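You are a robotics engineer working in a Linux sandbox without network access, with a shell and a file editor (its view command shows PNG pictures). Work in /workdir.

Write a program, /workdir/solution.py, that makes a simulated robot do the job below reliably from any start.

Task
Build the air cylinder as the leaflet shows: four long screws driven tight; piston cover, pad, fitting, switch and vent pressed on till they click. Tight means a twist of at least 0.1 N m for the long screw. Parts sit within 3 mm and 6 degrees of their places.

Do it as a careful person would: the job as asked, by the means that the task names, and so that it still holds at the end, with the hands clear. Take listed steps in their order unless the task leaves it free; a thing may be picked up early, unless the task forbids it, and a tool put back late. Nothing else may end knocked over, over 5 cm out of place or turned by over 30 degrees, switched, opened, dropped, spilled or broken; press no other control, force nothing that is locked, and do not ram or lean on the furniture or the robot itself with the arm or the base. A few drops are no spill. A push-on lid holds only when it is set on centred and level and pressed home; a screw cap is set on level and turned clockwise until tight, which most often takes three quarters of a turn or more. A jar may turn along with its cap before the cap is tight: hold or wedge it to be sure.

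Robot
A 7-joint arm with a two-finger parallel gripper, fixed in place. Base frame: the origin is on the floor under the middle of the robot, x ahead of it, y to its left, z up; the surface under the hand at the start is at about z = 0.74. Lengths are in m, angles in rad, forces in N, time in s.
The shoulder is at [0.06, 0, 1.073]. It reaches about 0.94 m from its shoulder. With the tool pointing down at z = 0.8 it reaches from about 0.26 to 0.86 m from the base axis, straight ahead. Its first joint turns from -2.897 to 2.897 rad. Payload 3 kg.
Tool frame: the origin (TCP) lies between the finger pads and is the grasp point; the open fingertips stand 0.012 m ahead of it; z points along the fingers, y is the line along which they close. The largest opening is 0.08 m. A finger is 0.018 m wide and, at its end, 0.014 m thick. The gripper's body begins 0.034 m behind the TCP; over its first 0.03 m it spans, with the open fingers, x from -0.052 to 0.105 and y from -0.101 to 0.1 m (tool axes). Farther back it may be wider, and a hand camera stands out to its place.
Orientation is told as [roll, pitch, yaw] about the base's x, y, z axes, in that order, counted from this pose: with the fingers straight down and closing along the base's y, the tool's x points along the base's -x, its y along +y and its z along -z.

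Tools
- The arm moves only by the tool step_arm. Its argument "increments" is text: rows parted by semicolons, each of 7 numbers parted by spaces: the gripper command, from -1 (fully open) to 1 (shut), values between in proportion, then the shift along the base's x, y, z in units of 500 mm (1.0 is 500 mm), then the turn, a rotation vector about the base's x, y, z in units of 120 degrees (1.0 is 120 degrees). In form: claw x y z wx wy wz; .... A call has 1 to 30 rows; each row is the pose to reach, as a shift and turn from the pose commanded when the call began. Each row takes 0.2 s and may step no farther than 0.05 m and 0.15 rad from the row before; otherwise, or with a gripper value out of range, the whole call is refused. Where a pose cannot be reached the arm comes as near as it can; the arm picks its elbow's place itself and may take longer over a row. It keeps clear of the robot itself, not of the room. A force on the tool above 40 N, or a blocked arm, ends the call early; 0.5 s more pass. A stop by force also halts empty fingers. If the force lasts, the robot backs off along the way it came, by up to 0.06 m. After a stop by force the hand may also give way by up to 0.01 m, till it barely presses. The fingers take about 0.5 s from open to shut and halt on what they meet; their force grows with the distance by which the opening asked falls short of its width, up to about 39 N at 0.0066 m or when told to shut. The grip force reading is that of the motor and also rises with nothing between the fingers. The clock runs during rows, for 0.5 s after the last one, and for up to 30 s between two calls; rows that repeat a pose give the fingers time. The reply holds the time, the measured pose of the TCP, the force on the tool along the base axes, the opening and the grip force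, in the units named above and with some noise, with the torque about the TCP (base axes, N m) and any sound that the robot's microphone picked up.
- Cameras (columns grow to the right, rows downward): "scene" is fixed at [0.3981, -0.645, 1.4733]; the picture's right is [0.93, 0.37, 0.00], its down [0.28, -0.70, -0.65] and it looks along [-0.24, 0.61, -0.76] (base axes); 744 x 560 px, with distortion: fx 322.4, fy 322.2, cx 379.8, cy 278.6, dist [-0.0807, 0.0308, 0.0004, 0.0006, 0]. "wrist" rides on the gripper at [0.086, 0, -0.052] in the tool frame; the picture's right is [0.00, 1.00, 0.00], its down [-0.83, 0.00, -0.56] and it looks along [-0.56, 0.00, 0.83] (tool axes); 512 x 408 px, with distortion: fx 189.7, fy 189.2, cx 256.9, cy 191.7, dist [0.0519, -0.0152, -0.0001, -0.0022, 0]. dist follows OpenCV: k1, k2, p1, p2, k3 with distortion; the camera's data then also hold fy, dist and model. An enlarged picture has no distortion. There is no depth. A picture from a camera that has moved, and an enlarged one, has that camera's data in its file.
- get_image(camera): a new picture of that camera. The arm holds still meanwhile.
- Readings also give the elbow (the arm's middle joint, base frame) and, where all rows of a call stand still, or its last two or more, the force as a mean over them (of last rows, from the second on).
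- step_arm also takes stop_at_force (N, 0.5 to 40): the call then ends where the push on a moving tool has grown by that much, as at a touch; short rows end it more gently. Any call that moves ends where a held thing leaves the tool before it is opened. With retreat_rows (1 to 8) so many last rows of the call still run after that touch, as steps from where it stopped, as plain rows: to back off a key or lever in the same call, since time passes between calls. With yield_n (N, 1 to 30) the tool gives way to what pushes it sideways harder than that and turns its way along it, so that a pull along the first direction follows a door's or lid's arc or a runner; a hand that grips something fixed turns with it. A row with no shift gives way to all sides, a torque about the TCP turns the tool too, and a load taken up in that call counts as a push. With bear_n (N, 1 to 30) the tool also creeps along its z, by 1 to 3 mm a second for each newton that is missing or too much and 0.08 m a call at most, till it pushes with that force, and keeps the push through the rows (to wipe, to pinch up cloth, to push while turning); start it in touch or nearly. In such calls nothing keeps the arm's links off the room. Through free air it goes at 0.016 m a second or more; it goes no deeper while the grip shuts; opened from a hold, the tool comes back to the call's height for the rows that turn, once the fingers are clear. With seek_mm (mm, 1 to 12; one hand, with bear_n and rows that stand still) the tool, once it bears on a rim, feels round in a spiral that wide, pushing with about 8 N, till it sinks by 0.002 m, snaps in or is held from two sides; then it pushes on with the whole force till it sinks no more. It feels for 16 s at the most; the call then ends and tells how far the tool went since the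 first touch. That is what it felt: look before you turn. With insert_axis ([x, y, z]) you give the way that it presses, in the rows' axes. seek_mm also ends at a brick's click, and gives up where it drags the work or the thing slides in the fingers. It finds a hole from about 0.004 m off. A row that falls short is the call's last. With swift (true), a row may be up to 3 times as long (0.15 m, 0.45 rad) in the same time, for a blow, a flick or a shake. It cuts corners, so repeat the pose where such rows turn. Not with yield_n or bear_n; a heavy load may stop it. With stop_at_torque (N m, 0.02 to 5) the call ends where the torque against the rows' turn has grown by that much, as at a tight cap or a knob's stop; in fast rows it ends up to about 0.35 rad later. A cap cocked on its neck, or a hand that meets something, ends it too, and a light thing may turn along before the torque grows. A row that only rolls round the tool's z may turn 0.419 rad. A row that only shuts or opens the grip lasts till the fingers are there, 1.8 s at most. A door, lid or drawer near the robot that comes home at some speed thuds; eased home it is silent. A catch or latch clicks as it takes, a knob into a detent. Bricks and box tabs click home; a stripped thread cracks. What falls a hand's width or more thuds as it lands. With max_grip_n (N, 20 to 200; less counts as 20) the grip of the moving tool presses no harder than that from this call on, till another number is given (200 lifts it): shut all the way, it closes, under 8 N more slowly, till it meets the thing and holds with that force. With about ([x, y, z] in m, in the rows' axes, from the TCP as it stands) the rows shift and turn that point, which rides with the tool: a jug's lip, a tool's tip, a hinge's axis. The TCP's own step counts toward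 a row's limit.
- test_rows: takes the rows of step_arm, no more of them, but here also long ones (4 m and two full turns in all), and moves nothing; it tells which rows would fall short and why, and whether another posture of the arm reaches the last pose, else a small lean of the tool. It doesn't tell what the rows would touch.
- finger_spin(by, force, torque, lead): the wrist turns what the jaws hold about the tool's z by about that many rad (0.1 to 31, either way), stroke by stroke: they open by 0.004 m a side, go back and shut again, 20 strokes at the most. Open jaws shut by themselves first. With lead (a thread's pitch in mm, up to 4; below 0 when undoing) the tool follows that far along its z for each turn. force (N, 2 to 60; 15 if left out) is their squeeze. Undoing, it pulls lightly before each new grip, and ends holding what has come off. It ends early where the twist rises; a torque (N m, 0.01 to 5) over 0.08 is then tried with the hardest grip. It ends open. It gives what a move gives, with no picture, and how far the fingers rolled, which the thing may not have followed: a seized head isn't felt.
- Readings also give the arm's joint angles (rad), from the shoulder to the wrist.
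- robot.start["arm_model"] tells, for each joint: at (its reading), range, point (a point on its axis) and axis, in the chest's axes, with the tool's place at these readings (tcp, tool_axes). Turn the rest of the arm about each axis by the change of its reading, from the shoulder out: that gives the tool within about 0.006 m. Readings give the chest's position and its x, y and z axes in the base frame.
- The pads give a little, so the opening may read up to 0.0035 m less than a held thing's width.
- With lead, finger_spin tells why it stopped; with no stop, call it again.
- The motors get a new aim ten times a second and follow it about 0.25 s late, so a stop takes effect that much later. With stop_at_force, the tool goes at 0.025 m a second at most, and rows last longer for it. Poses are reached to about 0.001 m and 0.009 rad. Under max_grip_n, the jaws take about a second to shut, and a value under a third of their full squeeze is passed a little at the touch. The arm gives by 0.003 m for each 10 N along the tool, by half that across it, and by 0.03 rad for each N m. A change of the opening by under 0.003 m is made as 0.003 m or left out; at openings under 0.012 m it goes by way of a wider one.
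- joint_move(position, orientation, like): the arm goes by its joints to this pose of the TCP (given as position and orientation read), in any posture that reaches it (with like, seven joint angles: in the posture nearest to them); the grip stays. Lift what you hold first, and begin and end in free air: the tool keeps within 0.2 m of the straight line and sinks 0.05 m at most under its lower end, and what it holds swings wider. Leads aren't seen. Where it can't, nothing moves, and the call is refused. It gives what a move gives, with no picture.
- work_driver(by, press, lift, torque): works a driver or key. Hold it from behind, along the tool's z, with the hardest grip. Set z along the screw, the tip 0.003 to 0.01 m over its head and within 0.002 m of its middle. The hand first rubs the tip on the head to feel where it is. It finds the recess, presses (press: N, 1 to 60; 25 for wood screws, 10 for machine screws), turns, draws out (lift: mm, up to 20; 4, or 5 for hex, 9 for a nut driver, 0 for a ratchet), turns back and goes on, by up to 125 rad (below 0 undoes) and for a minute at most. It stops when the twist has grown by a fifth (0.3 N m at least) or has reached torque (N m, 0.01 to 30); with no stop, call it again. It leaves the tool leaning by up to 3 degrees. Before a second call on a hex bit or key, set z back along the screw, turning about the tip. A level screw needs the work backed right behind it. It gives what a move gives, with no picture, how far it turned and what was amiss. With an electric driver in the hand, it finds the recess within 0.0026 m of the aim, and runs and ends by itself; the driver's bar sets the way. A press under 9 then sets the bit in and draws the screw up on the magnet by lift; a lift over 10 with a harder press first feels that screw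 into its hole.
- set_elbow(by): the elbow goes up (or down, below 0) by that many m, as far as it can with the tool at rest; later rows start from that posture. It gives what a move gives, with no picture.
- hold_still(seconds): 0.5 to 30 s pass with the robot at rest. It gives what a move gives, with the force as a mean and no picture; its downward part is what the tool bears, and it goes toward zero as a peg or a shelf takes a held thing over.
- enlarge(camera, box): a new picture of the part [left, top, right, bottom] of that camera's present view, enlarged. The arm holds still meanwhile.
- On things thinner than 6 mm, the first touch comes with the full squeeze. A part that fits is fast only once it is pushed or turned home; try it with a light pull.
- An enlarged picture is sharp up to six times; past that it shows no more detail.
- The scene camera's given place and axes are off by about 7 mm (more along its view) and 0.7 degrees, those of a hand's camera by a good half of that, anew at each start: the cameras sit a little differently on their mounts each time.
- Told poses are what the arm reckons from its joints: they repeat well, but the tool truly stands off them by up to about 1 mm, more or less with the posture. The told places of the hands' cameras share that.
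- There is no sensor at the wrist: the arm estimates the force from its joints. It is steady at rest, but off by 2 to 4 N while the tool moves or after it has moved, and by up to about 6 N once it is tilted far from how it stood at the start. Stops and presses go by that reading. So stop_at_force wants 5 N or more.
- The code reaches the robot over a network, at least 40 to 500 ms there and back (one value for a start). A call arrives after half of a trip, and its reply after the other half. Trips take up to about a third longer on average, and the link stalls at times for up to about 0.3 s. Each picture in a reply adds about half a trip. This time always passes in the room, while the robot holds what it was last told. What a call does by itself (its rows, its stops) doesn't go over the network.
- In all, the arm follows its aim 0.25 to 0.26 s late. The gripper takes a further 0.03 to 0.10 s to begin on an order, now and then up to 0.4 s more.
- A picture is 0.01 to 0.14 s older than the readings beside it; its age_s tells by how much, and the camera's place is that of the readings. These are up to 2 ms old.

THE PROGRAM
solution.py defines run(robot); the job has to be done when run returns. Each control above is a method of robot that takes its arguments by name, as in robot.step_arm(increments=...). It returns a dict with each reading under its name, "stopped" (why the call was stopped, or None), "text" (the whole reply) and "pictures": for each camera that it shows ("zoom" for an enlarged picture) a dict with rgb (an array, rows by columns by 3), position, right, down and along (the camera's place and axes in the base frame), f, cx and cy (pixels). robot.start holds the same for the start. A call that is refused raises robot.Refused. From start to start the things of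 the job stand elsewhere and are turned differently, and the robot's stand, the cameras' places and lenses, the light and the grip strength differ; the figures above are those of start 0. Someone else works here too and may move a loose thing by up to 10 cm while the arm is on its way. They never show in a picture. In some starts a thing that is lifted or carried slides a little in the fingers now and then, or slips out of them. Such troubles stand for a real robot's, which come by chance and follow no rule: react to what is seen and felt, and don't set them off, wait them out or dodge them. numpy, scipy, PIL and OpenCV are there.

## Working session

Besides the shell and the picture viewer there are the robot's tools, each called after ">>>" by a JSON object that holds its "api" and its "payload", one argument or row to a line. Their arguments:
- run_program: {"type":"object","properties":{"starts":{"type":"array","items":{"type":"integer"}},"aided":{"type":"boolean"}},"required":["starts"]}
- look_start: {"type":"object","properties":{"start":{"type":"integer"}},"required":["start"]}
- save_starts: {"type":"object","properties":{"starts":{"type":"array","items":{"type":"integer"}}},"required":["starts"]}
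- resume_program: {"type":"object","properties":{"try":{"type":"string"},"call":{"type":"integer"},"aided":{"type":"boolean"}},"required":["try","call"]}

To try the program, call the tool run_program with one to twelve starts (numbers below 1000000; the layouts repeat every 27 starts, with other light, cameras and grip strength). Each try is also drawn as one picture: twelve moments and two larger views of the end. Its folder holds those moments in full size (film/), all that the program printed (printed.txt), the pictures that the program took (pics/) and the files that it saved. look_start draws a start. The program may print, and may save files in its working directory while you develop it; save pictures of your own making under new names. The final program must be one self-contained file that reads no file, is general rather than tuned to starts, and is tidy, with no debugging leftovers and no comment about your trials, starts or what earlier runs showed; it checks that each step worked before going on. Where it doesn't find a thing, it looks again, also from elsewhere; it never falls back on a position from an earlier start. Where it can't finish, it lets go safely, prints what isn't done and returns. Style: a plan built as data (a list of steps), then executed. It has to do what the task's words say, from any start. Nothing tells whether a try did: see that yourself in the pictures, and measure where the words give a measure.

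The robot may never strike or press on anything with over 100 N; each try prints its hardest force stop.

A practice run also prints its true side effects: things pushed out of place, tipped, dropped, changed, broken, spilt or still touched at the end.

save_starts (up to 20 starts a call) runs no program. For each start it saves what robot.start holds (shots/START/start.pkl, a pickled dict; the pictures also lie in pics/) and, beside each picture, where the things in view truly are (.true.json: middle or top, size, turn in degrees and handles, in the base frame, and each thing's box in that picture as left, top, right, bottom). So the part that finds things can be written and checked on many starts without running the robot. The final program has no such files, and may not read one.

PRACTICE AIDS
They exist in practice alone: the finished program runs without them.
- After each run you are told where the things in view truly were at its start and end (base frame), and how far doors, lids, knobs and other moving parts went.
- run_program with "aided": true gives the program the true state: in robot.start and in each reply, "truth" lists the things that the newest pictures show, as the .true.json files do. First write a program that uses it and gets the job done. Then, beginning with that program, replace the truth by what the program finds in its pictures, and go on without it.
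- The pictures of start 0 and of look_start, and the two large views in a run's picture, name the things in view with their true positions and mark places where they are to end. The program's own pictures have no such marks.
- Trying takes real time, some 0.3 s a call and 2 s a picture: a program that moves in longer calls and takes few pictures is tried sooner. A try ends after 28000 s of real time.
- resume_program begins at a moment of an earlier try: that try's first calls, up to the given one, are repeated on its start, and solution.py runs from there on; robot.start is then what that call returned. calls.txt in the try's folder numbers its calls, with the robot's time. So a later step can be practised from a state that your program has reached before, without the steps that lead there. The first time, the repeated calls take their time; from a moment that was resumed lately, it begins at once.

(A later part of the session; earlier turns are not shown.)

```bash
cd /workdir; cat dev/src/70_survey.py dev/src/80_grasp.py
```

```text
# ---------------------------------------------------------------- surveying the bench

class Surveyor:
    """Keeps the list of things on the bench in step with what the camera shows."""
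    LEAST_SCORE = 0.13              # below this a thing isn't where it was

    def __init__(self, pilot, camera):
        self.pilot, self.camera, self.things = pilot, camera, pilot.things
        self.fixture = None
        self.built = []             # the fixture and what has been put on it
        self.fallen = set()         # the kinds of which a thing may have fallen over
        self.outline = None         # of the bench

    def loose(self, *kinds):
        """The things that can be taken: those of some kinds, or else all."""
        return [thing for thing in self.things
                if (thing.kind in kinds if kinds else thing.kind.grips) and thing not in self.built]

    def inside(self, spots):
        """How far spots lie within the bench's outline."""
        return np.array([cv2.pointPolygonTest(self.outline, tuple(spot[:2]), True) for spot in spots])

    def others(self, thing):
        return [other for other in self.things if other is not thing]

    def look_from(self, place, points, yaw):
        """A view of the points from a place, or from as near to it as the arm gets."""
        chain, target = self.pilot.chain, np.mean(points, 0)
        home = flat(chain.shoulder) + 0.48 * unit(flat(place - chain.shoulder)) + UP * place[2]
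        for share in np.linspace(0, 1, 6):
            tool = self.camera.facing(place + share * (home - place), target, yaw)
            postures = chain.postures(tool)
            if postures and chain.strain(postures[0]) < 1.5:
                self.pilot.travel(tool, postures[0])
                return self.camera.look(points)
        raise Trouble("the camera cannot get there")

    def find_fixture(self):
        """Looks down from above, and goes on toward the side where more of the bench shows."""
        shoulder = self.pilot.chain.shoulder
        yaw = heading(self.pilot.arm.tool[:3, 3] - shoulder)
        for stride in (0.6, 0.5, 0.4, 0.35, 0.3, 0.25):
            middle = pose(flat(shoulder) + UP * BENCH_Z, turn(UP * yaw)) @ pose([0.55, 0, 0])
            corners = apply(middle, [[x, y, 0] for x in (-0.24, 0.24) for y in (-0.36, 0.36)])
            view = self.look_from(apply(middle, [-0.02, 0, 0.52]), corners, yaw)
            sweep = Sweep([view], middle, (0.42, 0.5))
            for score, thing in findings(FIXTURE, sweep)[:1]:
                if score > 0.3 and view.shows(thing.skin).mean() > 0.6:
                    return thing
            right, left = np.array_split(sweep.layer("bench", 0), 2)
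            yaw += stride if left.sum() > right.sum() else -stride
        raise Trouble("the fixture is not to be seen")

    def whole_bench(self):
        """The middle of the stretch to be searched, and its reach to either side."""
        return self.fixture.pose @ pose([0, 0.05, 0]), (0.72, 0.36)

    def overviews(self, height=0.5, depth=0.0):
        """Views of the whole bench, from a row of places above it."""
        frame = self.fixture.pose
        views, row = [], np.linspace(-0.48, 0.48, 6)
        for k, x in enumerate(row if apply(inverse(frame), self.pilot.arm.tool[:3, 3])[0] < 0 else row[::-1]):
            corners = apply(frame, [[0.85 * x + dx, y, 0] for dx in (-0.3, 0.3) for y in (-0.22, 0.36)])
            place = apply(frame, [x, depth + (0.06 if k % 2 else -0.08), height])
            views.append(self.look_from(place, corners, heading(frame[:3, 1])))
        return views

    def calibrate(self):
        """Finds the fixture and, from several sides of it, how the camera sits. Returns overviews."""
        self.fixture = self.find_fixture()
        centre, corners = self.fixture.centre, self.fixture.skin[::20]
        out = unit(flat(centre - self.pilot.chain.shoulder))
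        close = [self.look_from(centre + UP * 0.31 - out * back, corners, heading(out) + yaw)
                 for back, yaw in [(0.0, 100 * DEG), (0.16, 10 * DEG), (0.02, -80 * DEG)]]
        wide = self.overviews()
        sightings = []
        for view in close + wide:
            if view.shows(self.fixture.skin).mean() > 0.9:
                seen, support = measure(self.fixture, [view], [8 * MM, 8 * MM, 5 * MM, 0.01, 0.01, 0.02])
                sightings += [(view, seen)] if support > 0.4 else []
        if len(sightings) < 3:
            raise Trouble("the fixture is not seen well enough to calibrate the camera")
        self.fixture = self.camera.calibrate(sightings)
        for view in wide:
            view.camera = view.camera @ self.camera.error
        return wide

    def closer_views(self, spot, reach, height):
        """Two views of the bench about a spot, from its left and its right."""
        out = unit(flat(spot - self.pilot.chain.shoulder))
        frame = pose(flat(spot) + UP * BENCH_Z, turn(UP * heading(out)))
        corners = apply(frame, [[x, y, 0] for x in (-reach, reach) for y in (-reach, reach)])
        return [self.look_from(apply(frame, [0, side * 0.25 * height, height]), corners, heading(out))
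                for side in (-1, 1)]

    def pick_out(self, kinds, views, middle, reach):
        """Adds the things of the listed kinds that the views show, with a closer look where
        they leave doubt. Returns the kinds that are still missing."""
        missing = list(kinds)

        def add(found):
            for thing in found:
                missing.remove(thing.kind)
                self.things.append(thing)
                self.things.extend(contents(thing, views) if thing.kind in FURNITURE else [])

        add(identify(missing, views, middle, reach, self.things, self.fallen, 0.32))
        for spot in Sweep(views, middle, reach, self.things).spots(missing, 3 + len(missing)) if missing else []:
            close = self.closer_views(spot, 0.13, 0.34)
            add(identify(missing, close, pose(spot), (0.17, 0.17), self.things, self.fallen, 0.22))
            if not missing:
                break
        return missing

    def search_bench(self, kinds, views=None):
        """Searches the whole bench, from new places each time. Returns the kinds that are still missing."""
        for height, depth in [(0.5, 0.0), (0.44, 0.14), (0.44, -0.08)]:
            if kinds:
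                views = views or self.overviews(height, depth)
                kinds = self.pick_out(kinds, views, *self.whole_bench())
                views = None
        return kinds

    def search_near(self, kinds, spot):
        spot = flat(spot) + UP * BENCH_Z
        self.pick_out(kinds, self.closer_views(spot, 0.2, 0.42), pose(spot), (0.25, 0.25))

    def survey(self):
        views = self.overviews() if self.built else self.calibrate()
        self.things[:], self.built = [self.fixture], [self.fixture]
        self.outline = Sweep(views, *self.whole_bench()).outline()[:, :2].astype(np.float32)
        missing = self.search_bench(list(FURNITURE), views)
        if missing:
            raise Trouble(f"the {missing[0].name} is not to be seen")
        self.search_bench(LOOSE, views)

    def find_again(self, thing, views, spread):
        """A thing as the views show it, with its score: where it was or, if that fits clearly better, nearby."""
        others = self.others(thing)
        score, seen = verified(thing, views, spread, others)
        if score < 0.28:
            sweep = Sweep(views, pose(flat(thing.centre) + UP * BENCH_Z), (0.16, 0.16), others, self.fallen)
            for finding in findings(thing.kind, sweep, 2)[:1]:
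                NOTE("  nearby", thing.kind.name, here=score, there=finding[0], shift=(finding[1].centre - thing.centre) / MM)
                if finding[0] > max(0.22, score + 0.08):
                    return finding
        return score, seen

    def confirm(self, things, views, spread):
        """Measures things anew in some views, and searches for those that aren't there any more."""
        gone = []
        for thing in things:
            score, seen = self.find_again(thing, views, spread)
            NOTE("  confirm", thing.kind.name, score=score, shift=(seen.centre - thing.centre) / MM, view=views[-1] if len(views) > 1 or score < 0.15 else None, things=[seen])
            if score > self.LEAST_SCORE:
                thing.pose = seen.pose
            else:
                gone.append(thing)
        for thing in gone:
            self.things.remove(thing)
        if gone:
            self.search_near([thing.kind for thing in gone], gone[0].centre)
        for thing in gone:
            for found in self.loose(thing.kind):
                if length(found.centre - thing.centre) < 5 * MM:
                    thing.pose, self.things[self.things.index(found)] = found.pose, thing

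    def pinpoint(self, thing, earlier, close):
        """Measures a thing in a close view and, if it has not moved since, in an earlier one."""
        spread = np.maximum(resting_spread(thing.kind, 1.5 * MM), MM)
        stayed = verified(thing, [close], spread, self.others(thing))[0] > self.LEAST_SCORE
        self.confirm([thing], [earlier, close] if stayed else [close], spread)

    def revisit(self, thing):
        """Takes a closer look at a thing and at the loose ones about it."""
        near = [other for other in self.loose() if other.distance(thing.centre) < 0.08]
        self.confirm(near, self.closer_views(thing.centre, 0.16, 0.36), [3 * MM, 3 * MM, MM, 0.03, 0.03, 0.06])

    def review(self, view):
        """Brings the loose things that a view shows well up to date."""
        shown = [thing for thing in self.loose() if view.shows(
            thing.skin[thing.skin[:, 2] > thing.centre[2]], in_line(self.others(thing), thing, view)).mean() > 0.7]
        self.confirm(shown, [view], [2 * MM, 2 * MM, 0.3 * MM, 0.01, 0.01, 0.03])


# ---------------------------------------------------------------- planning a grasp

RELEASE_GAP = 3.5 * MM
HEADROOM = 0.12
MOST_SLANT = 43 * DEG
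FALL_COST = 30
# The room kept round the hand, the gap between each open finger and the thing, and the cost of so little room.
CLEARANCES = [(14 * MM, 7 * MM, 0.0), (6 * MM, 6 * MM, 0.6), (3 * MM, 4 * MM, 1.5), (1 * MM, 3 * MM, 3.5)]
ROOMY = CLEARANCES[:-1]
SIGHT_LINE = unit(np.array([-86.0, 0, 55]))     # from the camera to the fingers, in the tool's frame
TILTS = np.array([tool_axes(0, tilt * DEG) for tilt in range(-180, 180, 5)])


@dataclass
class Seat:
    """Where a thing is to go."""
    poses: list                 # any of these will do
    most_fall: float            # how far it may slide down to there by itself
    mouth: float = BENCH_Z      # the height of the rim or pin that guides it
    work: tuple = ()            # the things by which the camera aims
    firm: bool = False          # the mouth bears being felt for


@dataclass
class Grasp:
    """A way to put the fingers round a thing."""
    grip: Grip
    tool: np.ndarray
    hold: np.ndarray            # the thing's pose in the tool's frame once the fingers are shut
    cost: float


@dataclass
class Stance:
    """A pose of the tool that the arm can take, and how much there is against it."""
    tool: np.ndarray
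    joints: np.ndarray
    cost: float
    opening: float
    fall: float = 0.0           # how far above its seat the held thing has to be let go


@dataclass
class Transfer:
    """A way to take a thing and to set it down."""
    thing: Thing
    grasp: Grasp
    pick: Stance
    place: Stance

    @property
    def cost(self):
        return self.pick.cost + self.place.cost


def levelled(thing):
    """A thing's pose without a lean that is too slight to be real."""
    if angle_between(thing.pose[:3, 2], UP) > 2.5 * DEG:
        return thing.pose
    return nudged(thing.pose, np.r_[0, 0, 0, np.cross(thing.pose[:3, 2], UP)], thing.centre)


def grasps(thing, yaw):
    """The ways to put the fingers round a thing from above, beginning at a yaw if it stands and is round."""
    rest = levelled(thing)
    first = heading(turn(UP * yaw)[:, 0] @ rest[:3, :3] if thing.upright else rest[2, :3])
    for rank, grip in enumerate(thing.kind.grips):
        point, (least, most) = apply(rest, np.array(grip.point) * MM), np.sin(np.array(grip.tilts) * DEG)
        for spin in np.array(grip.spins or range(0, 360, 15 if thing.upright else 180)) * DEG:
            turned = rest @ pose(rot=turn(UP * (first + spin)))
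            facing, held = (rest[:3, :3] @ turn(UP * spin), rest) if grip.spins else (turned[:3, :3], turned)
            for rot in facing @ TILTS:
                if rot[2, 2] < -np.cos(MOST_SLANT) and least < rot[2, 0] < most and abs(rot[2, 1]) < 0.4:
                    tips = 12 * MM * rot[2, 2] - 9 * MM * abs(rot[2, 0])
                    tool = at_height(pose(point - 3 * MM * rot[:, 2], rot), point[2] - grip.depth * MM - tips)
                    hold = inverse(tool) @ held
                    end_on = not thing.upright and abs(hold[:3, 2] @ SIGHT_LINE) > 0.92
                    yield Grasp(grip, tool, hold, 0.3 * rank + 2 * (1 + rot[2, 2]) + 2 * end_on)


def fingertips_on(point, yaw, tilt, side=0.0):
    """The tool's pose with the lowest edge of the fingertips on a point, which may lie to one side."""
    return pose(point, tool_axes(yaw, tilt)) @ pose([9 * MM * np.sign(tilt), side, -12 * MM])


def is_covered(thing, things):
    """Whether another loose thing lies on a thing."""
    lifted = np.vstack([thing.skin + UP * lift for lift in (8 * MM, 16 * MM)])
    return any(other is not thing and other.kind.grips and other.centre[2] > thing.centre[2] + 2 * MM
               and other.distance(lifted).min() < -2 * MM for other in things)


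class Planner:
    """Chooses grasps with which the hand keeps clear of everything, where it takes a thing and where it sets it."""

    def __init__(self, chain, things):
        self.chain, self.things = chain, things
        self.veer = 0.0             # the yaw liked best, counted from the line from the shoulder to the tool

    def liked_yaw(self, place):
        return heading(place - self.chain.shoulder) + self.veer

    def wryness(self, tool):
        return 0.12 * abs(wrap(heading(tool[:3, 1]) - np.pi / 2 - self.liked_yaw(tool[:3, 3])))

    def stance(self, tool, cost, opening, points, fall=0.0):
        """The stance at a pose from which the tool can also go straight up; None if there is none."""
        for joints in self.chain.postures(tool):
            room = arm_room(self.chain, joints, points)
            higher = self.chain.solve(shifted(tool, UP * HEADROOM), joints)
            if room > 12 * MM and higher is not None and np.abs(higher - joints).max() < 1.2:
                strain = max(self.chain.strain(joints), self.chain.strain(higher))
                return Stance(tool, joints, cost + 1.5 * strain + max(0.0, 2 - room / 0.02), opening, fall)
        return None

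    def best_stance(self, tools, opening, points, most_fall):
        """The best stance among some poses for a hand that may stop short of them by most_fall."""
        options = []
        for tool in tools:
            near, falls = around(points, tool[:3, 3], 0.2), []
            for margin, _, cost in reversed(CLEARANCES):
                fall = lift_needed(tool, opening, near, margin)
                if fall > most_fall:
                    break
                falls.append((cost + FALL_COST * fall + self.wryness(tool), fall, shifted(tool, UP * fall)))
            options += sorted(falls, key=itemgetter(0))[:1]
        best = None
        for cost, fall, tool in sorted(options, key=itemgetter(0)):
            if best and best.cost < cost + 0.25:
                break
            stance = self.stance(tool, cost, opening, points, fall)
            best = stance if stance and (not best or stance.cost < best.cost) else best
        return best

    def place(self, grip, hold, seat, points):
        """The best stance for setting a held thing in a seat, or None."""
        tools = [tool for tool in np.array(seat.poses) @ inverse(hold) if tool[2, 2] < 0.1]
        return self.best_stance(tools, grip.width * MM + 2 * RELEASE_GAP, points, max(0.0, seat.most_fall - 1.5 * MM))

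    def pushing(self, thing, opening):
        """The best stance with the fingertips on a thing's top."""
        top = flat(thing.centre) + UP * thing.skin[:, 2].max()
        for tilts in [0], [-30, 30], [-62, -70, 78]:
            tools = [fingertips_on(top, yaw * DEG, tilt * DEG) for yaw, tilt in product(range(0, 360, 15), tilts)]
            stance = self.best_stance(tools, opening, obstacles(self.things, thing), 0.0)
            if stance:
                return stance
        raise Trouble(f"the fingers cannot get at the top of the {thing.kind.name}")

    def picks(self, thing, points, clearances):
        """The grasps that keep clear of the points, the best first, each with the opening for it."""
        near, own = around(points, thing.centre, 0.2 + thing.kind.shape.radius), tops(thing.skin)
        near[near[:, 2] < thing.skin[:, 2].min() + 2 * MM, 2] -= 2.5 * MM      # what it rests on needs little margin

        def fitted(grasp, margin, gap, cost):
            opening = min(grasp.grip.width * MM + 2 * gap, WIDE_OPEN)
            lift = lift_needed(grasp.tool, opening, near, margin)
            if lift < (grasp.grip.depth - 2) * MM:
                lift = max(lift, lift_needed(grasp.tool, opening, own, 0.3 * MM))
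            if lift < (grasp.grip.depth - 2) * MM:
                tool = shifted(grasp.tool, UP * lift)
                return replace(grasp, tool=tool, hold=inverse(tool) @ grasp.tool @ grasp.hold,
                               cost=grasp.cost + cost + lift / 0.01), opening
            return None

        queue = [(grasp.cost + self.wryness(grasp.tool), number, grasp, None)
                 for number, grasp in enumerate(grasps(thing, self.liked_yaw(thing.centre)))]
        heapify(queue)
        while queue:
            cost, number, grasp, opening = heappop(queue)
            if opening:
                yield grasp, opening
            elif self.chain.may_reach(grasp.tool) and fitted(grasp, *clearances[-1]):
                grasp, opening = next(filter(None, (fitted(replace(grasp, cost=cost), *room) for room in clearances)))
                heappush(queue, (grasp.cost, number, grasp, opening))

    def can_take(self, thing, points, clearances):
        return any(self.stance(grasp.tool, 0.0, opening, points)
                   for grasp, opening in self.picks(thing, points, clearances))

    def transfer(self, thing, seat, scene, clearances=ROOMY):
        """The best way to bring a thing to a seat among the things of a scene, or None."""
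        points, places, best = obstacles(scene, thing), {}, None
        for grasp, opening in [] if is_covered(thing, scene) else self.picks(thing, points, clearances):
            grip, hold = grasp.grip, grasp.hold
            if best and grasp.cost + FALL_COST * best.place.fall + 0.25 > best.cost:
                break
            key = (grip, *np.round(hold[:3, 3] / (2 * MM)), *np.round(hold[:3, :3].ravel() * 30))
            if key not in places:
                places[key] = hold, self.place(grip, hold, seat, points)
            like, place = places[key]
            if place and (not best or grasp.cost + place.cost + 0.25 < best.cost):
                pick = self.stance(grasp.tool, grasp.cost, opening, points)
                if pick and (not best or pick.cost + place.cost < best.cost):
                    best = Transfer(thing, grasp, pick, replace(place, tool=place.tool @ like @ inverse(hold)))
        return best

    def best_transfer(self, things, seat, scene, clearances=ROOMY):
        """The best way to bring any one of some things to a seat, or None."""
        transfers = [self.transfer(thing, seat, scene, clearances) for thing in things]
        return min(filter(None, transfers), key=attrgetter("cost"), default=None)
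```

```bash
cd /workdir; cat dev/src/85_untangle.py dev/src/90_skills.py
```

```text
# ---------------------------------------------------------------- making room

@dataclass
class Drag:
    """A way to slide a thing along the bench under the fingertips."""
    thing: Thing
    pick: Stance
    path: list                  # the tool's poses on the way, in its frame at the start


class Untangler:
    """Plans the moves after which a part that is hemmed in, or at the edge of the arm's reach, can be taken."""

    def __init__(self, surveyor, planner):
        self.surveyor, self.planner, self.chain, self.things = surveyor, planner, planner.chain, planner.things

    def rooms(self, spots, points):
        """How much room the hand has at spots, less what they lie beyond easy reach."""
        shadows = np.minimum(1.5 * (points[:, 2] - BENCH_Z), 0.1)
        return np.array([(np.linalg.norm(points[:, :2] - spot[:2], axis=1) - shadows).min()
                         - max(0.0, length(flat(spot - self.chain.shoulder)) - 0.75) for spot in spots])

    def free_spots(self, scene):
        """Places on the bench that are in easy reach and clear of everything; the roomiest first."""
        spots = np.array([flat(self.chain.shoulder) + reach * turn(UP * yaw)[:, 0] + UP * BENCH_Z
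                          for reach in np.arange(0.44, 0.73, 0.02) for yaw in np.arange(-np.pi, np.pi, 0.035)])
        spots = spots[self.surveyor.inside(spots) > 0.07]
        rooms = self.rooms(spots, obstacles(dict.fromkeys(self.things + scene))[::3])
        for _ in range(6):
            spot = spots[rooms.argmax()]
            rooms[np.linalg.norm(spots - spot, axis=1) < 0.06] = -1
            yield spot

    def way_aside(self, thing, scene, seat, clearances):
        """A transfer to a free spot; with a seat, to one from which it can later go there. None if there is none."""
        kind, others, planner = thing.kind, obstacles(self.things, thing), self.planner
        if not planner.can_take(thing, others, clearances):
            return None
        rests = sorted(kind.rests, key=lambda rest: abs(rest[2, 2] - thing.pose[2, 2]))[:1]
        rests = [shifted(rest, -flat(apply(rest, kind.shape.centre))) for rest in rests + list(kind.tumbles) * thing.tumbled
                 if Thing(kind, rest).skin[:, 2].min() < 2 * MM]
        scene = [other for other in scene if other is not thing]
        for spot, rest in product(self.free_spots(scene), rests):
            laid = [Thing(kind, pose(spot) @ spin @ rest) for spin in spins_of(8)]
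            near = around(others, spot, 0.2) * [1, 1, 0] + UP * laid[0].centre[2]
            laid = [there for there in laid if there.distance(near).min(initial=1) > 0.015]
            if seat:
                distinct = laid if kind.folds or abs(rest[2, 2]) < 0.7 else laid[:1]
                later = [planner.transfer(there, seat, scene) for there in distinct]
                least = min((way.cost for way in later if way), default=0)
                laid = [there for there, way in zip(laid, cycle(later)) if way and way.cost < least + 1]
            poses = [there.pose @ spin for there in laid for spin in spins_of(kind.folds or 2)]
            transfer = poses and planner.transfer(thing, Seat(poses, 5 * MM), self.things, clearances)
            if transfer:
                return transfer
        return None

    def footholds(self, thing, points):
        """The stances with both fingertips, or one of the open fingers, on a thing's top; the best first."""
        own, near, stances = tops(thing.skin), around(points, thing.centre, 0.25), []
        contacts = [(0.55 * thing.kind.grips[0].width * MM, 0.0)]
        contacts += [(WIDE_OPEN, side * (WIDE_OPEN / 2 + 7 * MM)) for side in (-1, 1) if thing.upright]
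        yaws = np.arange(0, 360, 10) * DEG if thing.upright else thing.yaw + np.array([0, np.pi])
        options = []
        for (opening, side), yaw, tilt in product(contacts, yaws, np.arange(-55, 56, 5) * DEG):
            tool = fingertips_on(thing.centre, yaw, tilt, side)
            if self.chain.may_reach(tool):
                tool = shifted(tool, UP * lift_needed(tool, opening, own, 0.0))
                costs = (cost for margin, _, cost in CLEARANCES if not lift_needed(tool, opening, near, margin))
                if not lift_needed(tool, opening, near, CLEARANCES[-1][0]):
                    options.append((next(costs) + bool(side) + 2 * abs(tilt) + self.planner.wryness(tool), tool, opening))
        for cost, tool, opening in sorted(options, key=itemgetter(0)):
            stances += filter(None, [self.planner.stance(tool, cost, opening, points)])
            if len(stances) == 40:
                break
        return sorted(stances, key=attrgetter("cost"))

    def slides(self, thing):
        """The paths along which a thing can slide without meeting anything, each as a list of moves."""
        near = [other for other in self.things if other is not thing and other.distance(thing.centre) < 0.2]
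        skin = thing.skin[::3]

        def gaps(move):
            return np.array([other.distance(apply(move, skin)).min() for other in near])

        least = np.minimum(gaps(pose()), 6 * MM) - MM
        twists = np.array([0, 45, -45, 90, -90] if thing.kind.folds else [0]) * DEG
        for way, reach, twist in product(spins_of(18), (0.02, 0.04, 0.07, 0.1), twists):
            shares = np.linspace(0, 1, 2 + int(max(reach / 0.006, abs(twist) / 0.12)))[1:]
            path = [nudged(pose(), share * np.r_[reach * way[:3, 0], 0, 0, twist], thing.centre) for share in shares]
            if all((gaps(move) > least).all() for move in path[::-1]):
                yield path

    def follows(self, stance, path, points):
        """Whether the hand keeps clear, and the arm keeps its posture, on a path from a stance."""
        near = around(points, stance.tool[:3, 3], 0.3)
        if any(lift_needed(move @ stance.tool, stance.opening, near, 1.5 * MM) for move in path[::-1]):
            return False
        joints = self.chain.solve(path[-1] @ stance.tool, stance.joints)
        return joints is not None and arm_room(self.chain, joints, points) > 12 * MM

    def drag(self, thing):
        """A drag to where a low thing can be taken or, failing that, has more room. None if there is none."""
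        points = obstacles(self.things, thing)
        low = thing.kind in LOOSE and thing.skin[:, 2].max() < BENCH_Z + 0.045
        stances = self.footholds(thing, points) if low else []
        paths = list(self.slides(thing)) if stances else []
        ends = [thing.centre] + [apply(path[-1], thing.centre) for path in paths]
        rooms, inside = np.minimum(self.rooms(ends, points), 0.05), self.surveyor.inside(ends)
        gains = rooms[1:] - rooms[0] - [len(path) * MM for path in paths]
        fallback = None
        for k in np.argsort(-gains):
            path, onward = paths[k], inside[k + 1] > min(0.05, inside[0])
            stance = onward and next((stance for stance in stances if self.follows(stance, path, points)), None)
            if stance:
                drag = Drag(thing, stance, [inverse(stance.tool) @ move @ stance.tool for move in path])
                if self.planner.can_take(Thing(thing.kind, path[-1] @ thing.pose), points, ROOMY[:-1]):
                    return drag
                fallback = fallback or (drag if gains[k] > 0 else None)
        return fallback

    def way_out(self, thing, scene, seat=None):
        """The safest move that frees a thing: a roomy transfer, else a drag, else a tight transfer. Or None."""
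        if is_covered(thing, self.things):
            return None
        return (self.way_aside(thing, scene, seat, ROOMY) or self.drag(thing)
                or self.way_aside(thing, scene, seat, CLEARANCES))

    def remedy(self, thing, seat, scene):
        """A move of a thing, or of a loose neighbour, after which the thing can go to a seat. Or None."""
        def is_free_without(*others):
            return self.planner.transfer(thing, seat, [other for other in scene if other not in others])

        gaps = {other: other.distance(thing.skin).min() for other in self.surveyor.loose(*LOOSE)
                if other in scene and other is not thing}
        near, blockers = sorted((other for other in gaps if gaps[other] < 0.12), key=gaps.get), []
        if near and is_free_without(*near):
            blockers = [other for other in near if is_free_without(other)] or near[:1]
        ways = [self.way_out(thing, scene, seat)] + [self.way_out(other, scene) for other in blockers]
        if not any(ways):
            ways = [self.way_out(other, scene) for other in near if gaps[other] < other.skin[:, 2].max() - BENCH_Z + 0.015]
        return min(filter(None, ways), key=lambda way: way.pick.cost + 2 * isinstance(way, Drag), default=None)


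# ---------------------------------------------------------------- handling the parts

# What may have become of a hold (as gripped, turned, slid): how much speaks against it, how far the thing is
# tipped about the line of the fingers, and the spread from there along and about the tool's axes.
SLID = [6 * MM, 0.6 * MM, 6 * MM, 0.02, 0.12, 0.02]
HOLDS = [(0.0, 0.0, [1.2 * MM, 0.6 * MM, 1.2 * MM, 0.01, 0.02, 0.01]),
         (0.04, 0.0, [1.5 * MM, 0.6 * MM, 1.5 * MM, 0.01, 0.07, 0.01]),
         (0.07, 0.0, SLID), (0.09, 0.2, SLID), (0.09, -0.2, SLID)]
# How far to the side of the aim a part is set on one try after another: across and along the line of the fingers.
DITHER = MM * np.array([[0, 0, 0], [0, 0, 0], [2, 0, 0], [-2, 0, 0], [0, 1.5, 0], [0, -1.5, 0]])


def measure_hold(kind, grasp, view, work):
    """A held thing as a view shows it: (the share of its edges borne out, the thing, whether it has moved)."""
    between, fits = view.tool @ pose(UP * 3 * MM), []
    for doubt, tip, spread in HOLDS:
        start = Thing(kind, nudged(view.tool @ grasp.hold, np.r_[0, 0, 0, tip * between[:3, 1]], between[:3, 3]))
        held, support = measure(start, [view], [*spread, grasp.grip.squash], work, between)
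        fits.append((support - doubt, held, doubt > 0))
    return max(fits, key=itemgetter(0))


class Hand:
    """Takes things, carries them and sets them down, by what the camera shows and the arm feels."""

    def __init__(self, surveyor, planner):
        self.surveyor, self.planner = surveyor, planner
        self.pilot, self.camera = surveyor.pilot, surveyor.camera
        self.arm, self.things = self.pilot.arm, surveyor.things
        self.taken = None           # the transfer by which the load was taken

    def look(self, points, margin):
        view = self.camera.look(points, margin)
        self.arm.tool = view.tool
        return view

    def lower(self, goal, speed=0.025, force=8):
        """Goes to a pose unless it meets something. Returns by how much it stays above it."""
        self.arm.move(goal, speed=speed, stop_at_force=force)
        return self.arm.tool[2, 3] - goal[2, 3]

    def sink(self, goal):
        """Lowers the load; a rim that it meets may steer it aside. Returns by how much it stays above the goal."""
        short, before = self.lower(goal), 1.0
        while 1.5 * MM < short < before - 0.7 * MM:
            short, before = self.lower(shifted(self.arm.tool, -UP * short), 0.015, 12), short
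        return short

    def withdraw(self, least=0.06):
        """Rises till the fingers are above what stands near them."""
        tool = self.arm.tool
        top = around(obstacles(self.things), tool[:3, 3], 0.03)[:, 2].max(initial=0)
        goals = [shifted(tool, UP * 0.02), shifted(tool, UP * max(least, top + 0.035 - tool[2, 3]))]
        if not self.arm.move(*goals, speed=[0.05, 0.15]):
            self.arm.move(goals[-1], speed=0.05)

    def updated(self, way, planned):
        """The pose planned for taking or dragging a thing, now that it has been seen anew. It has to be clear still."""
        thing, pick = way.thing, way.pick
        change = np.r_[thing.centre - planned.centre, UP * wrap(thing.yaw - planned.yaw)]
        tool = nudged(pick.tool, change, planned.centre)
        if (thing not in self.things or length(change[:3]) > 10 * MM or abs(change[5]) > 10 * DEG
                or abs(thing.pose[2, 2] - planned.pose[2, 2]) > 0.1
                or lift_needed(tool, pick.opening, obstacles(self.things, thing), 0.0) > 3 * MM):
            raise Trouble(f"things about the {thing.kind.name} are not where they were")
        return tool

    def approach(self, way):
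        """Comes to just above a thing, with a look at its surroundings and a close one at itself.
        Returns the pose to go down to."""
        thing, pick, pilot, surveyor = way.thing, way.pick, self.pilot, self.surveyor
        planned = copy(thing)
        tall = [other.skin for other in surveyor.loose(*LOOSE)
                if other.centre[2] > BENCH_Z + 15 * MM and other.distance(thing.centre) < 0.2]
        self.arm.aim_fingers(pick.opening)
        pilot.travel(pilot.raised(shifted(pick.tool, UP * HEADROOM), Pilot.CRUISE), pick.joints)
        above = self.look(np.vstack([thing.skin, *tall]), 0.08)
        surveyor.review(above)
        pilot.travel(shifted(self.updated(way, planned), UP * 0.04), pick.joints)
        surveyor.pinpoint(thing, above, self.look(thing.skin, 10 * MM))
        tool = self.updated(way, planned)
        clear = np.clip(thing.skin[:, 2].max() + 18 * MM - tool[2, 3], 10 * MM, 0.04)
        pilot.travel(shifted(tool, UP * clear), pick.joints)
        return tool

    def take(self, transfer):
        thing, grip, arm, pilot = transfer.thing, transfer.grasp.grip, self.arm, self.pilot
        short = self.lower(self.approach(transfer))
        if short < 2.5 * MM:
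            arm.fingers(grip.closed * MM)
        NOTE("grip", thing.kind.name, short=short / MM, opening=arm.opening / MM, width=transfer.grasp.grip.width)
        self.things.remove(thing)
        self.taken, pilot.grip = transfer, grip
        if not (pilot.holds() and -5 < arm.opening / MM - grip.width < 3):
            arm.fingers(transfer.pick.opening)
            self.withdraw()
            raise Lost(thing.kind)
        pilot.load = Thing(thing.kind, transfer.grasp.hold)
        lifted = shifted(arm.tool, UP * 0.03)
        pilot.require(arm.move(lifted, pilot.raised(lifted, Pilot.CRUISE), speed=[0.06, 0.2]))

    def drag(self, drag):
        """Slides a thing along the bench, and looks where it has come to lie."""
        thing, arm = drag.thing, self.arm
        tool = self.approach(drag)
        push = arm.force[2] + 6
        self.lower(shifted(tool, -UP * 5 * MM), force=6)
        for _ in range(4):
            if arm.force[2] < push:
                arm.move(shifted(arm.tool, -UP * MM), speed=0.015)
        start = arm.tool
        NOTE("bearing", force=arm.force)
        arm.move(*[start @ step for step in drag.path], speed=0.035, stop_at_force=20)
        thing.pose = at_height(arm.tool, start[2, 3]) @ inverse(start) @ thing.pose
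        NOTE("dragged", thing.kind.name, height=(start[2, 3] - tool[2, 3]) / MM, push=push, force=arm.force, went=(arm.tool[:3, 3] - start[:3, 3]) / MM)
        self.withdraw()
        self.look_after(thing, 6 * MM)

    def look_after(self, thing, doubt):
        """Looks where a thing has come to rest."""
        self.surveyor.confirm([thing], [self.look(thing.skin, 10 * doubt)], resting_spread(thing.kind, doubt))

    def let_go(self, opening, thing):
        """Opens the fingers and rises. Returns the thing, which is taken to be at its pose."""
        self.arm.fingers(opening)
        self.pilot.load = None
        self.things.append(thing)
        self.withdraw()
        return thing

    def lay_down(self, stance):
        """Sets the load down by feel, and looks where it has come to lie."""
        tool = shifted(stance.tool, -UP * stance.fall)
        self.pilot.travel(shifted(tool, UP * (0.025 + self.rack_depth())), stance.joints)
        self.sink(tool)
        self.pilot.require_load()
        laid = Thing(self.pilot.load.kind, tool @ self.taken.grasp.hold)
        self.look_after(self.let_go(stance.opening, laid), 4 * MM)

    def rack_depth(self):
        """How far the load reached down into the furniture that it was taken from."""
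        thing = self.taken.thing
        racks = [other.skin[:, 2].max() for other in self.things
                 if other.kind in FURNITURE and other.distance(thing.skin).min() < -3 * MM]
        return max(racks, default=BENCH_Z) - BENCH_Z

    def work_shift(self, view, work, screen):
        """How far a view shows the work from where it is known to be, which is the arm's own error there."""
        return fit_edges([Sighting(view, thing.kind.shape, lambda x, t=thing.pose: shifted(t, x),
                                   in_line([screen] + [other for other in work if other is not thing], thing, view))
                          for thing in work], [MM, MM, MM])[0] if work else np.zeros(3)

    def aim(self, goal, work):
        """Measures the load in the fingers and the work under it, in one picture. Returns the pose
        of the tool that brings the load to its goal."""
        self.pilot.require_load()
        load, grasp = self.pilot.load, self.taken.grasp
        view = self.look(np.vstack([self.pilot.load_skin(self.arm.tool), Thing(load.kind, goal).skin]), 15 * MM)
        support, held, moved = measure_hold(load.kind, grasp, view, work)
        shift = self.work_shift(view, work, held)
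        NOTE("aim", rank=moved, support=support, moved=(apply(inverse(view.tool), held.centre) - apply(grasp.hold, load.kind.shape.centre)) / MM, turned=angle_between((view.tool @ grasp.hold)[:3, 2], held.pose[:3, 2]) / DEG, shift=shift / MM, view=view, things=[held] + [Thing(t.kind, shifted(t.pose, shift)) for t in work])
        if support < 0.16:
            raise Trouble(f"the {load.kind.name} is not to be made out in the fingers")
        load.pose = inverse(view.tool) @ held.pose
        if moved:
            grasp.hold = load.pose
        rot = goal[:3, :3] if load.kind.folds else turn_between(held.pose[:3, 2], goal[:3, 2]) @ held.pose[:3, :3]
        return pose(goal[:3, 3] + shift, rot) @ inverse(load.pose)

    def bring(self, seat, place=None):
        """Carries the load to just above the mouth of a seat. Returns the stance for letting go, as aimed."""
        for _ in range(3):
            grasp, kind = self.taken.grasp, self.pilot.load.kind
            place = place or self.planner.place(grasp.grip, grasp.hold, seat, obstacles(self.things))
            if not place:
                raise Trouble(f"the {kind.name} cannot be set down as it is held")
            seated = shifted(place.tool, -UP * place.fall)
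            goal = Thing(kind, seated @ grasp.hold)
            bottom, girth = goal.skin[:, 2].min(), np.linalg.norm((goal.skin - goal.pose[:3, 3])[:, :2], axis=1).max()
            top = around(obstacles(seat.work), goal.pose[:3, 3], girth + 2 * MM)[:, 2].max(initial=seat.mouth)
            high, low = top + 25 * MM - bottom, max(seat.mouth + 8 * MM - bottom, place.fall)
            self.pilot.travel(shifted(seated, UP * high), place.joints)
            tool = self.aim(goal.pose, seat.work)
            if length(tool[:3, 3] - seated[:3, 3]) < 8 * MM and angle_between(tool[:3, 2], seated[:3, 2]) < 5 * DEG:
                way_down = shifted(tool, UP * (high - 12 * MM)), shifted(tool, UP * low)
                self.pilot.require(self.arm.move(*way_down, speed=0.05))
                return replace(place, tool=shifted(self.aim(goal.pose, seat.work), UP * place.fall))
            place = None
        raise Trouble(f"the {kind.name} does not stay put in the fingers")

    def line_up(self, tool):
        """Moves level till the tool is straight above a pose."""
        apart = inverse(tool) @ at_height(self.arm.tool, tool[2, 3])
        if length(apart[:3, 3]) > 0.3 * MM or length(rotvec_of(apart[:3, :3])) > 0.3 * DEG:
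            self.arm.move(at_height(tool, max(self.arm.tool[2, 3] - 3 * MM, tool[2, 3])), speed=0.02)

    def set_down(self, seat, place=None):
        """Sets the load in a seat, far enough for it to be guided the rest of the way. Returns the thing."""
        for offset in DITHER:
            aimed = self.bring(seat, place)
            tool = shifted(aimed.tool, turn(UP * (heading(aimed.tool[:3, 1]) - np.pi / 2)) @ offset)
            self.line_up(tool)
            start = self.arm.tool
            short = self.sink(tool)
            NOTE("lowered", short=short / MM, fall=aimed.fall / MM, force=self.arm.force)
            allowed = np.clip(seat.most_fall - aimed.fall, 1.5 * MM, 4 * MM if seat.firm else None)
            if seat.firm and short > min(allowed, 2.5 * MM) and self.pilot.holds():
                self.arm.bear_down(8, seek_mm=4)
                short = self.arm.tool[2, 3] - tool[2, 3]
                NOTE("felt", short=short / MM, aside=(self.arm.tool[:3, 3] - tool[:3, 3]) @ turn(UP * (heading(tool[:3, 1]) - np.pi / 2)) / MM, force=self.arm.force)
            self.pilot.require_load()
            if short < allowed:
                return self.let_go(aimed.opening, Thing(self.pilot.load.kind, seat.poses[0]))
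            self.arm.move(at_height(self.arm.tool, start[2, 3]), speed=0.05)
            place = None
        raise Trouble(f"the {self.pilot.load.kind.name} does not go in")

    def locate(self, thing, work, reach):
        """Looks for a thing at its pose and up to a height above it. Returns it as seen, or None."""
        view = self.look(np.vstack([thing.skin, thing.skin + UP * reach]), 20 * MM)
        shift, best, most = self.work_shift(view, work, thing), None, 0.15
        for lift in np.arange(0, reach + MM, 4 * MM):
            score, seen = verified(Thing(thing.kind, shifted(thing.pose, shift + UP * lift)), [view],
                                   [0.7 * MM, 0.7 * MM, 1.5 * MM, 0.03, 0.03, 0.03], work)
            score *= 1.25 if lift == 0 else 1
            if score > most:
                best, most = Thing(thing.kind, shifted(seen.pose, -shift)), score
        NOTE("locate", thing.kind.name, score=most, off=((best or thing).centre - thing.centre) / MM, lean=angle_between((best or thing).pose[:3, 2], UP) / DEG, yaw=wrap((best or thing).yaw - thing.yaw) / DEG, shift=shift / MM, view=view, things=[Thing(thing.kind, shifted((best or thing).pose, shift))])
        return best

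    def touch(self, thing, opening, above):
        """Lowers the fingertips on a thing that may stand some way above its pose, and pushes it lightly.
        Returns how far above its pose they find it."""
        stance = self.planner.pushing(thing, opening)
        self.arm.aim_fingers(opening)
        self.pilot.travel(shifted(stance.tool, UP * (above + 8 * MM)), stance.joints)
        height = self.lower(shifted(stance.tool, -UP * 9 * MM), force=12) - 9 * MM
        NOTE("touch", thing.kind.name, height=height / MM, force=self.arm.force)
        return height

    def press(self, force):
        """Pushes down, a little harder each time, till there is a click. Returns whether there was one."""
        for _ in range(10):
            if "snap" in self.arm.sounds or self.arm.force[2] > force:
                break
            if not self.arm.move(shifted(self.arm.tool, -UP * 3 * MM), speed=0.015):
                break
            NOTE("pressing", z=(self.arm.tool[2, 3] - BENCH_Z) / MM, force=self.arm.force)
        return "snap" in self.arm.sounds

    def drive(self):
        """Feels for the recess under the driver's tip and bears on it, which runs the driver till
        its clutch clicks. Returns where the tip was then, or None if there was no click."""
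        arm, slack = self.arm, self.arm.twist
        arm.sounds = ""
        arm.bear_down(16, seek_mm=4)
        for _ in range(4):
            if "click" not in arm.sounds:
                arm.bear_down(18)
        tip = apply(arm.tool @ self.pilot.load.pose, UP * BIT_TIP * MM)
        self.draw_out(tip, slack)
        return tip if "click" in arm.sounds else None

    def draw_out(self, tip, slack):
        """Lifts the bit out of the recess, after giving way to the twist that would wedge it there."""
        arm = self.arm
        for _ in range(6):
            twist = arm.twist - slack
            NOTE("draw out", twist=twist, force=arm.force, z=arm.tool[2, 3] / MM)
            if abs(twist) > 0.15:
                arm.move(nudged(arm.tool, np.r_[np.zeros(5), np.clip(0.07 * twist, -0.05, 0.05)], tip))
            elif arm.move(shifted(arm.tool, UP * 12 * MM), speed=0.02, stop_at_force=25):
                break
        self.pilot.require(arm.move(shifted(arm.tool, UP * 0.025), speed=0.04))
```

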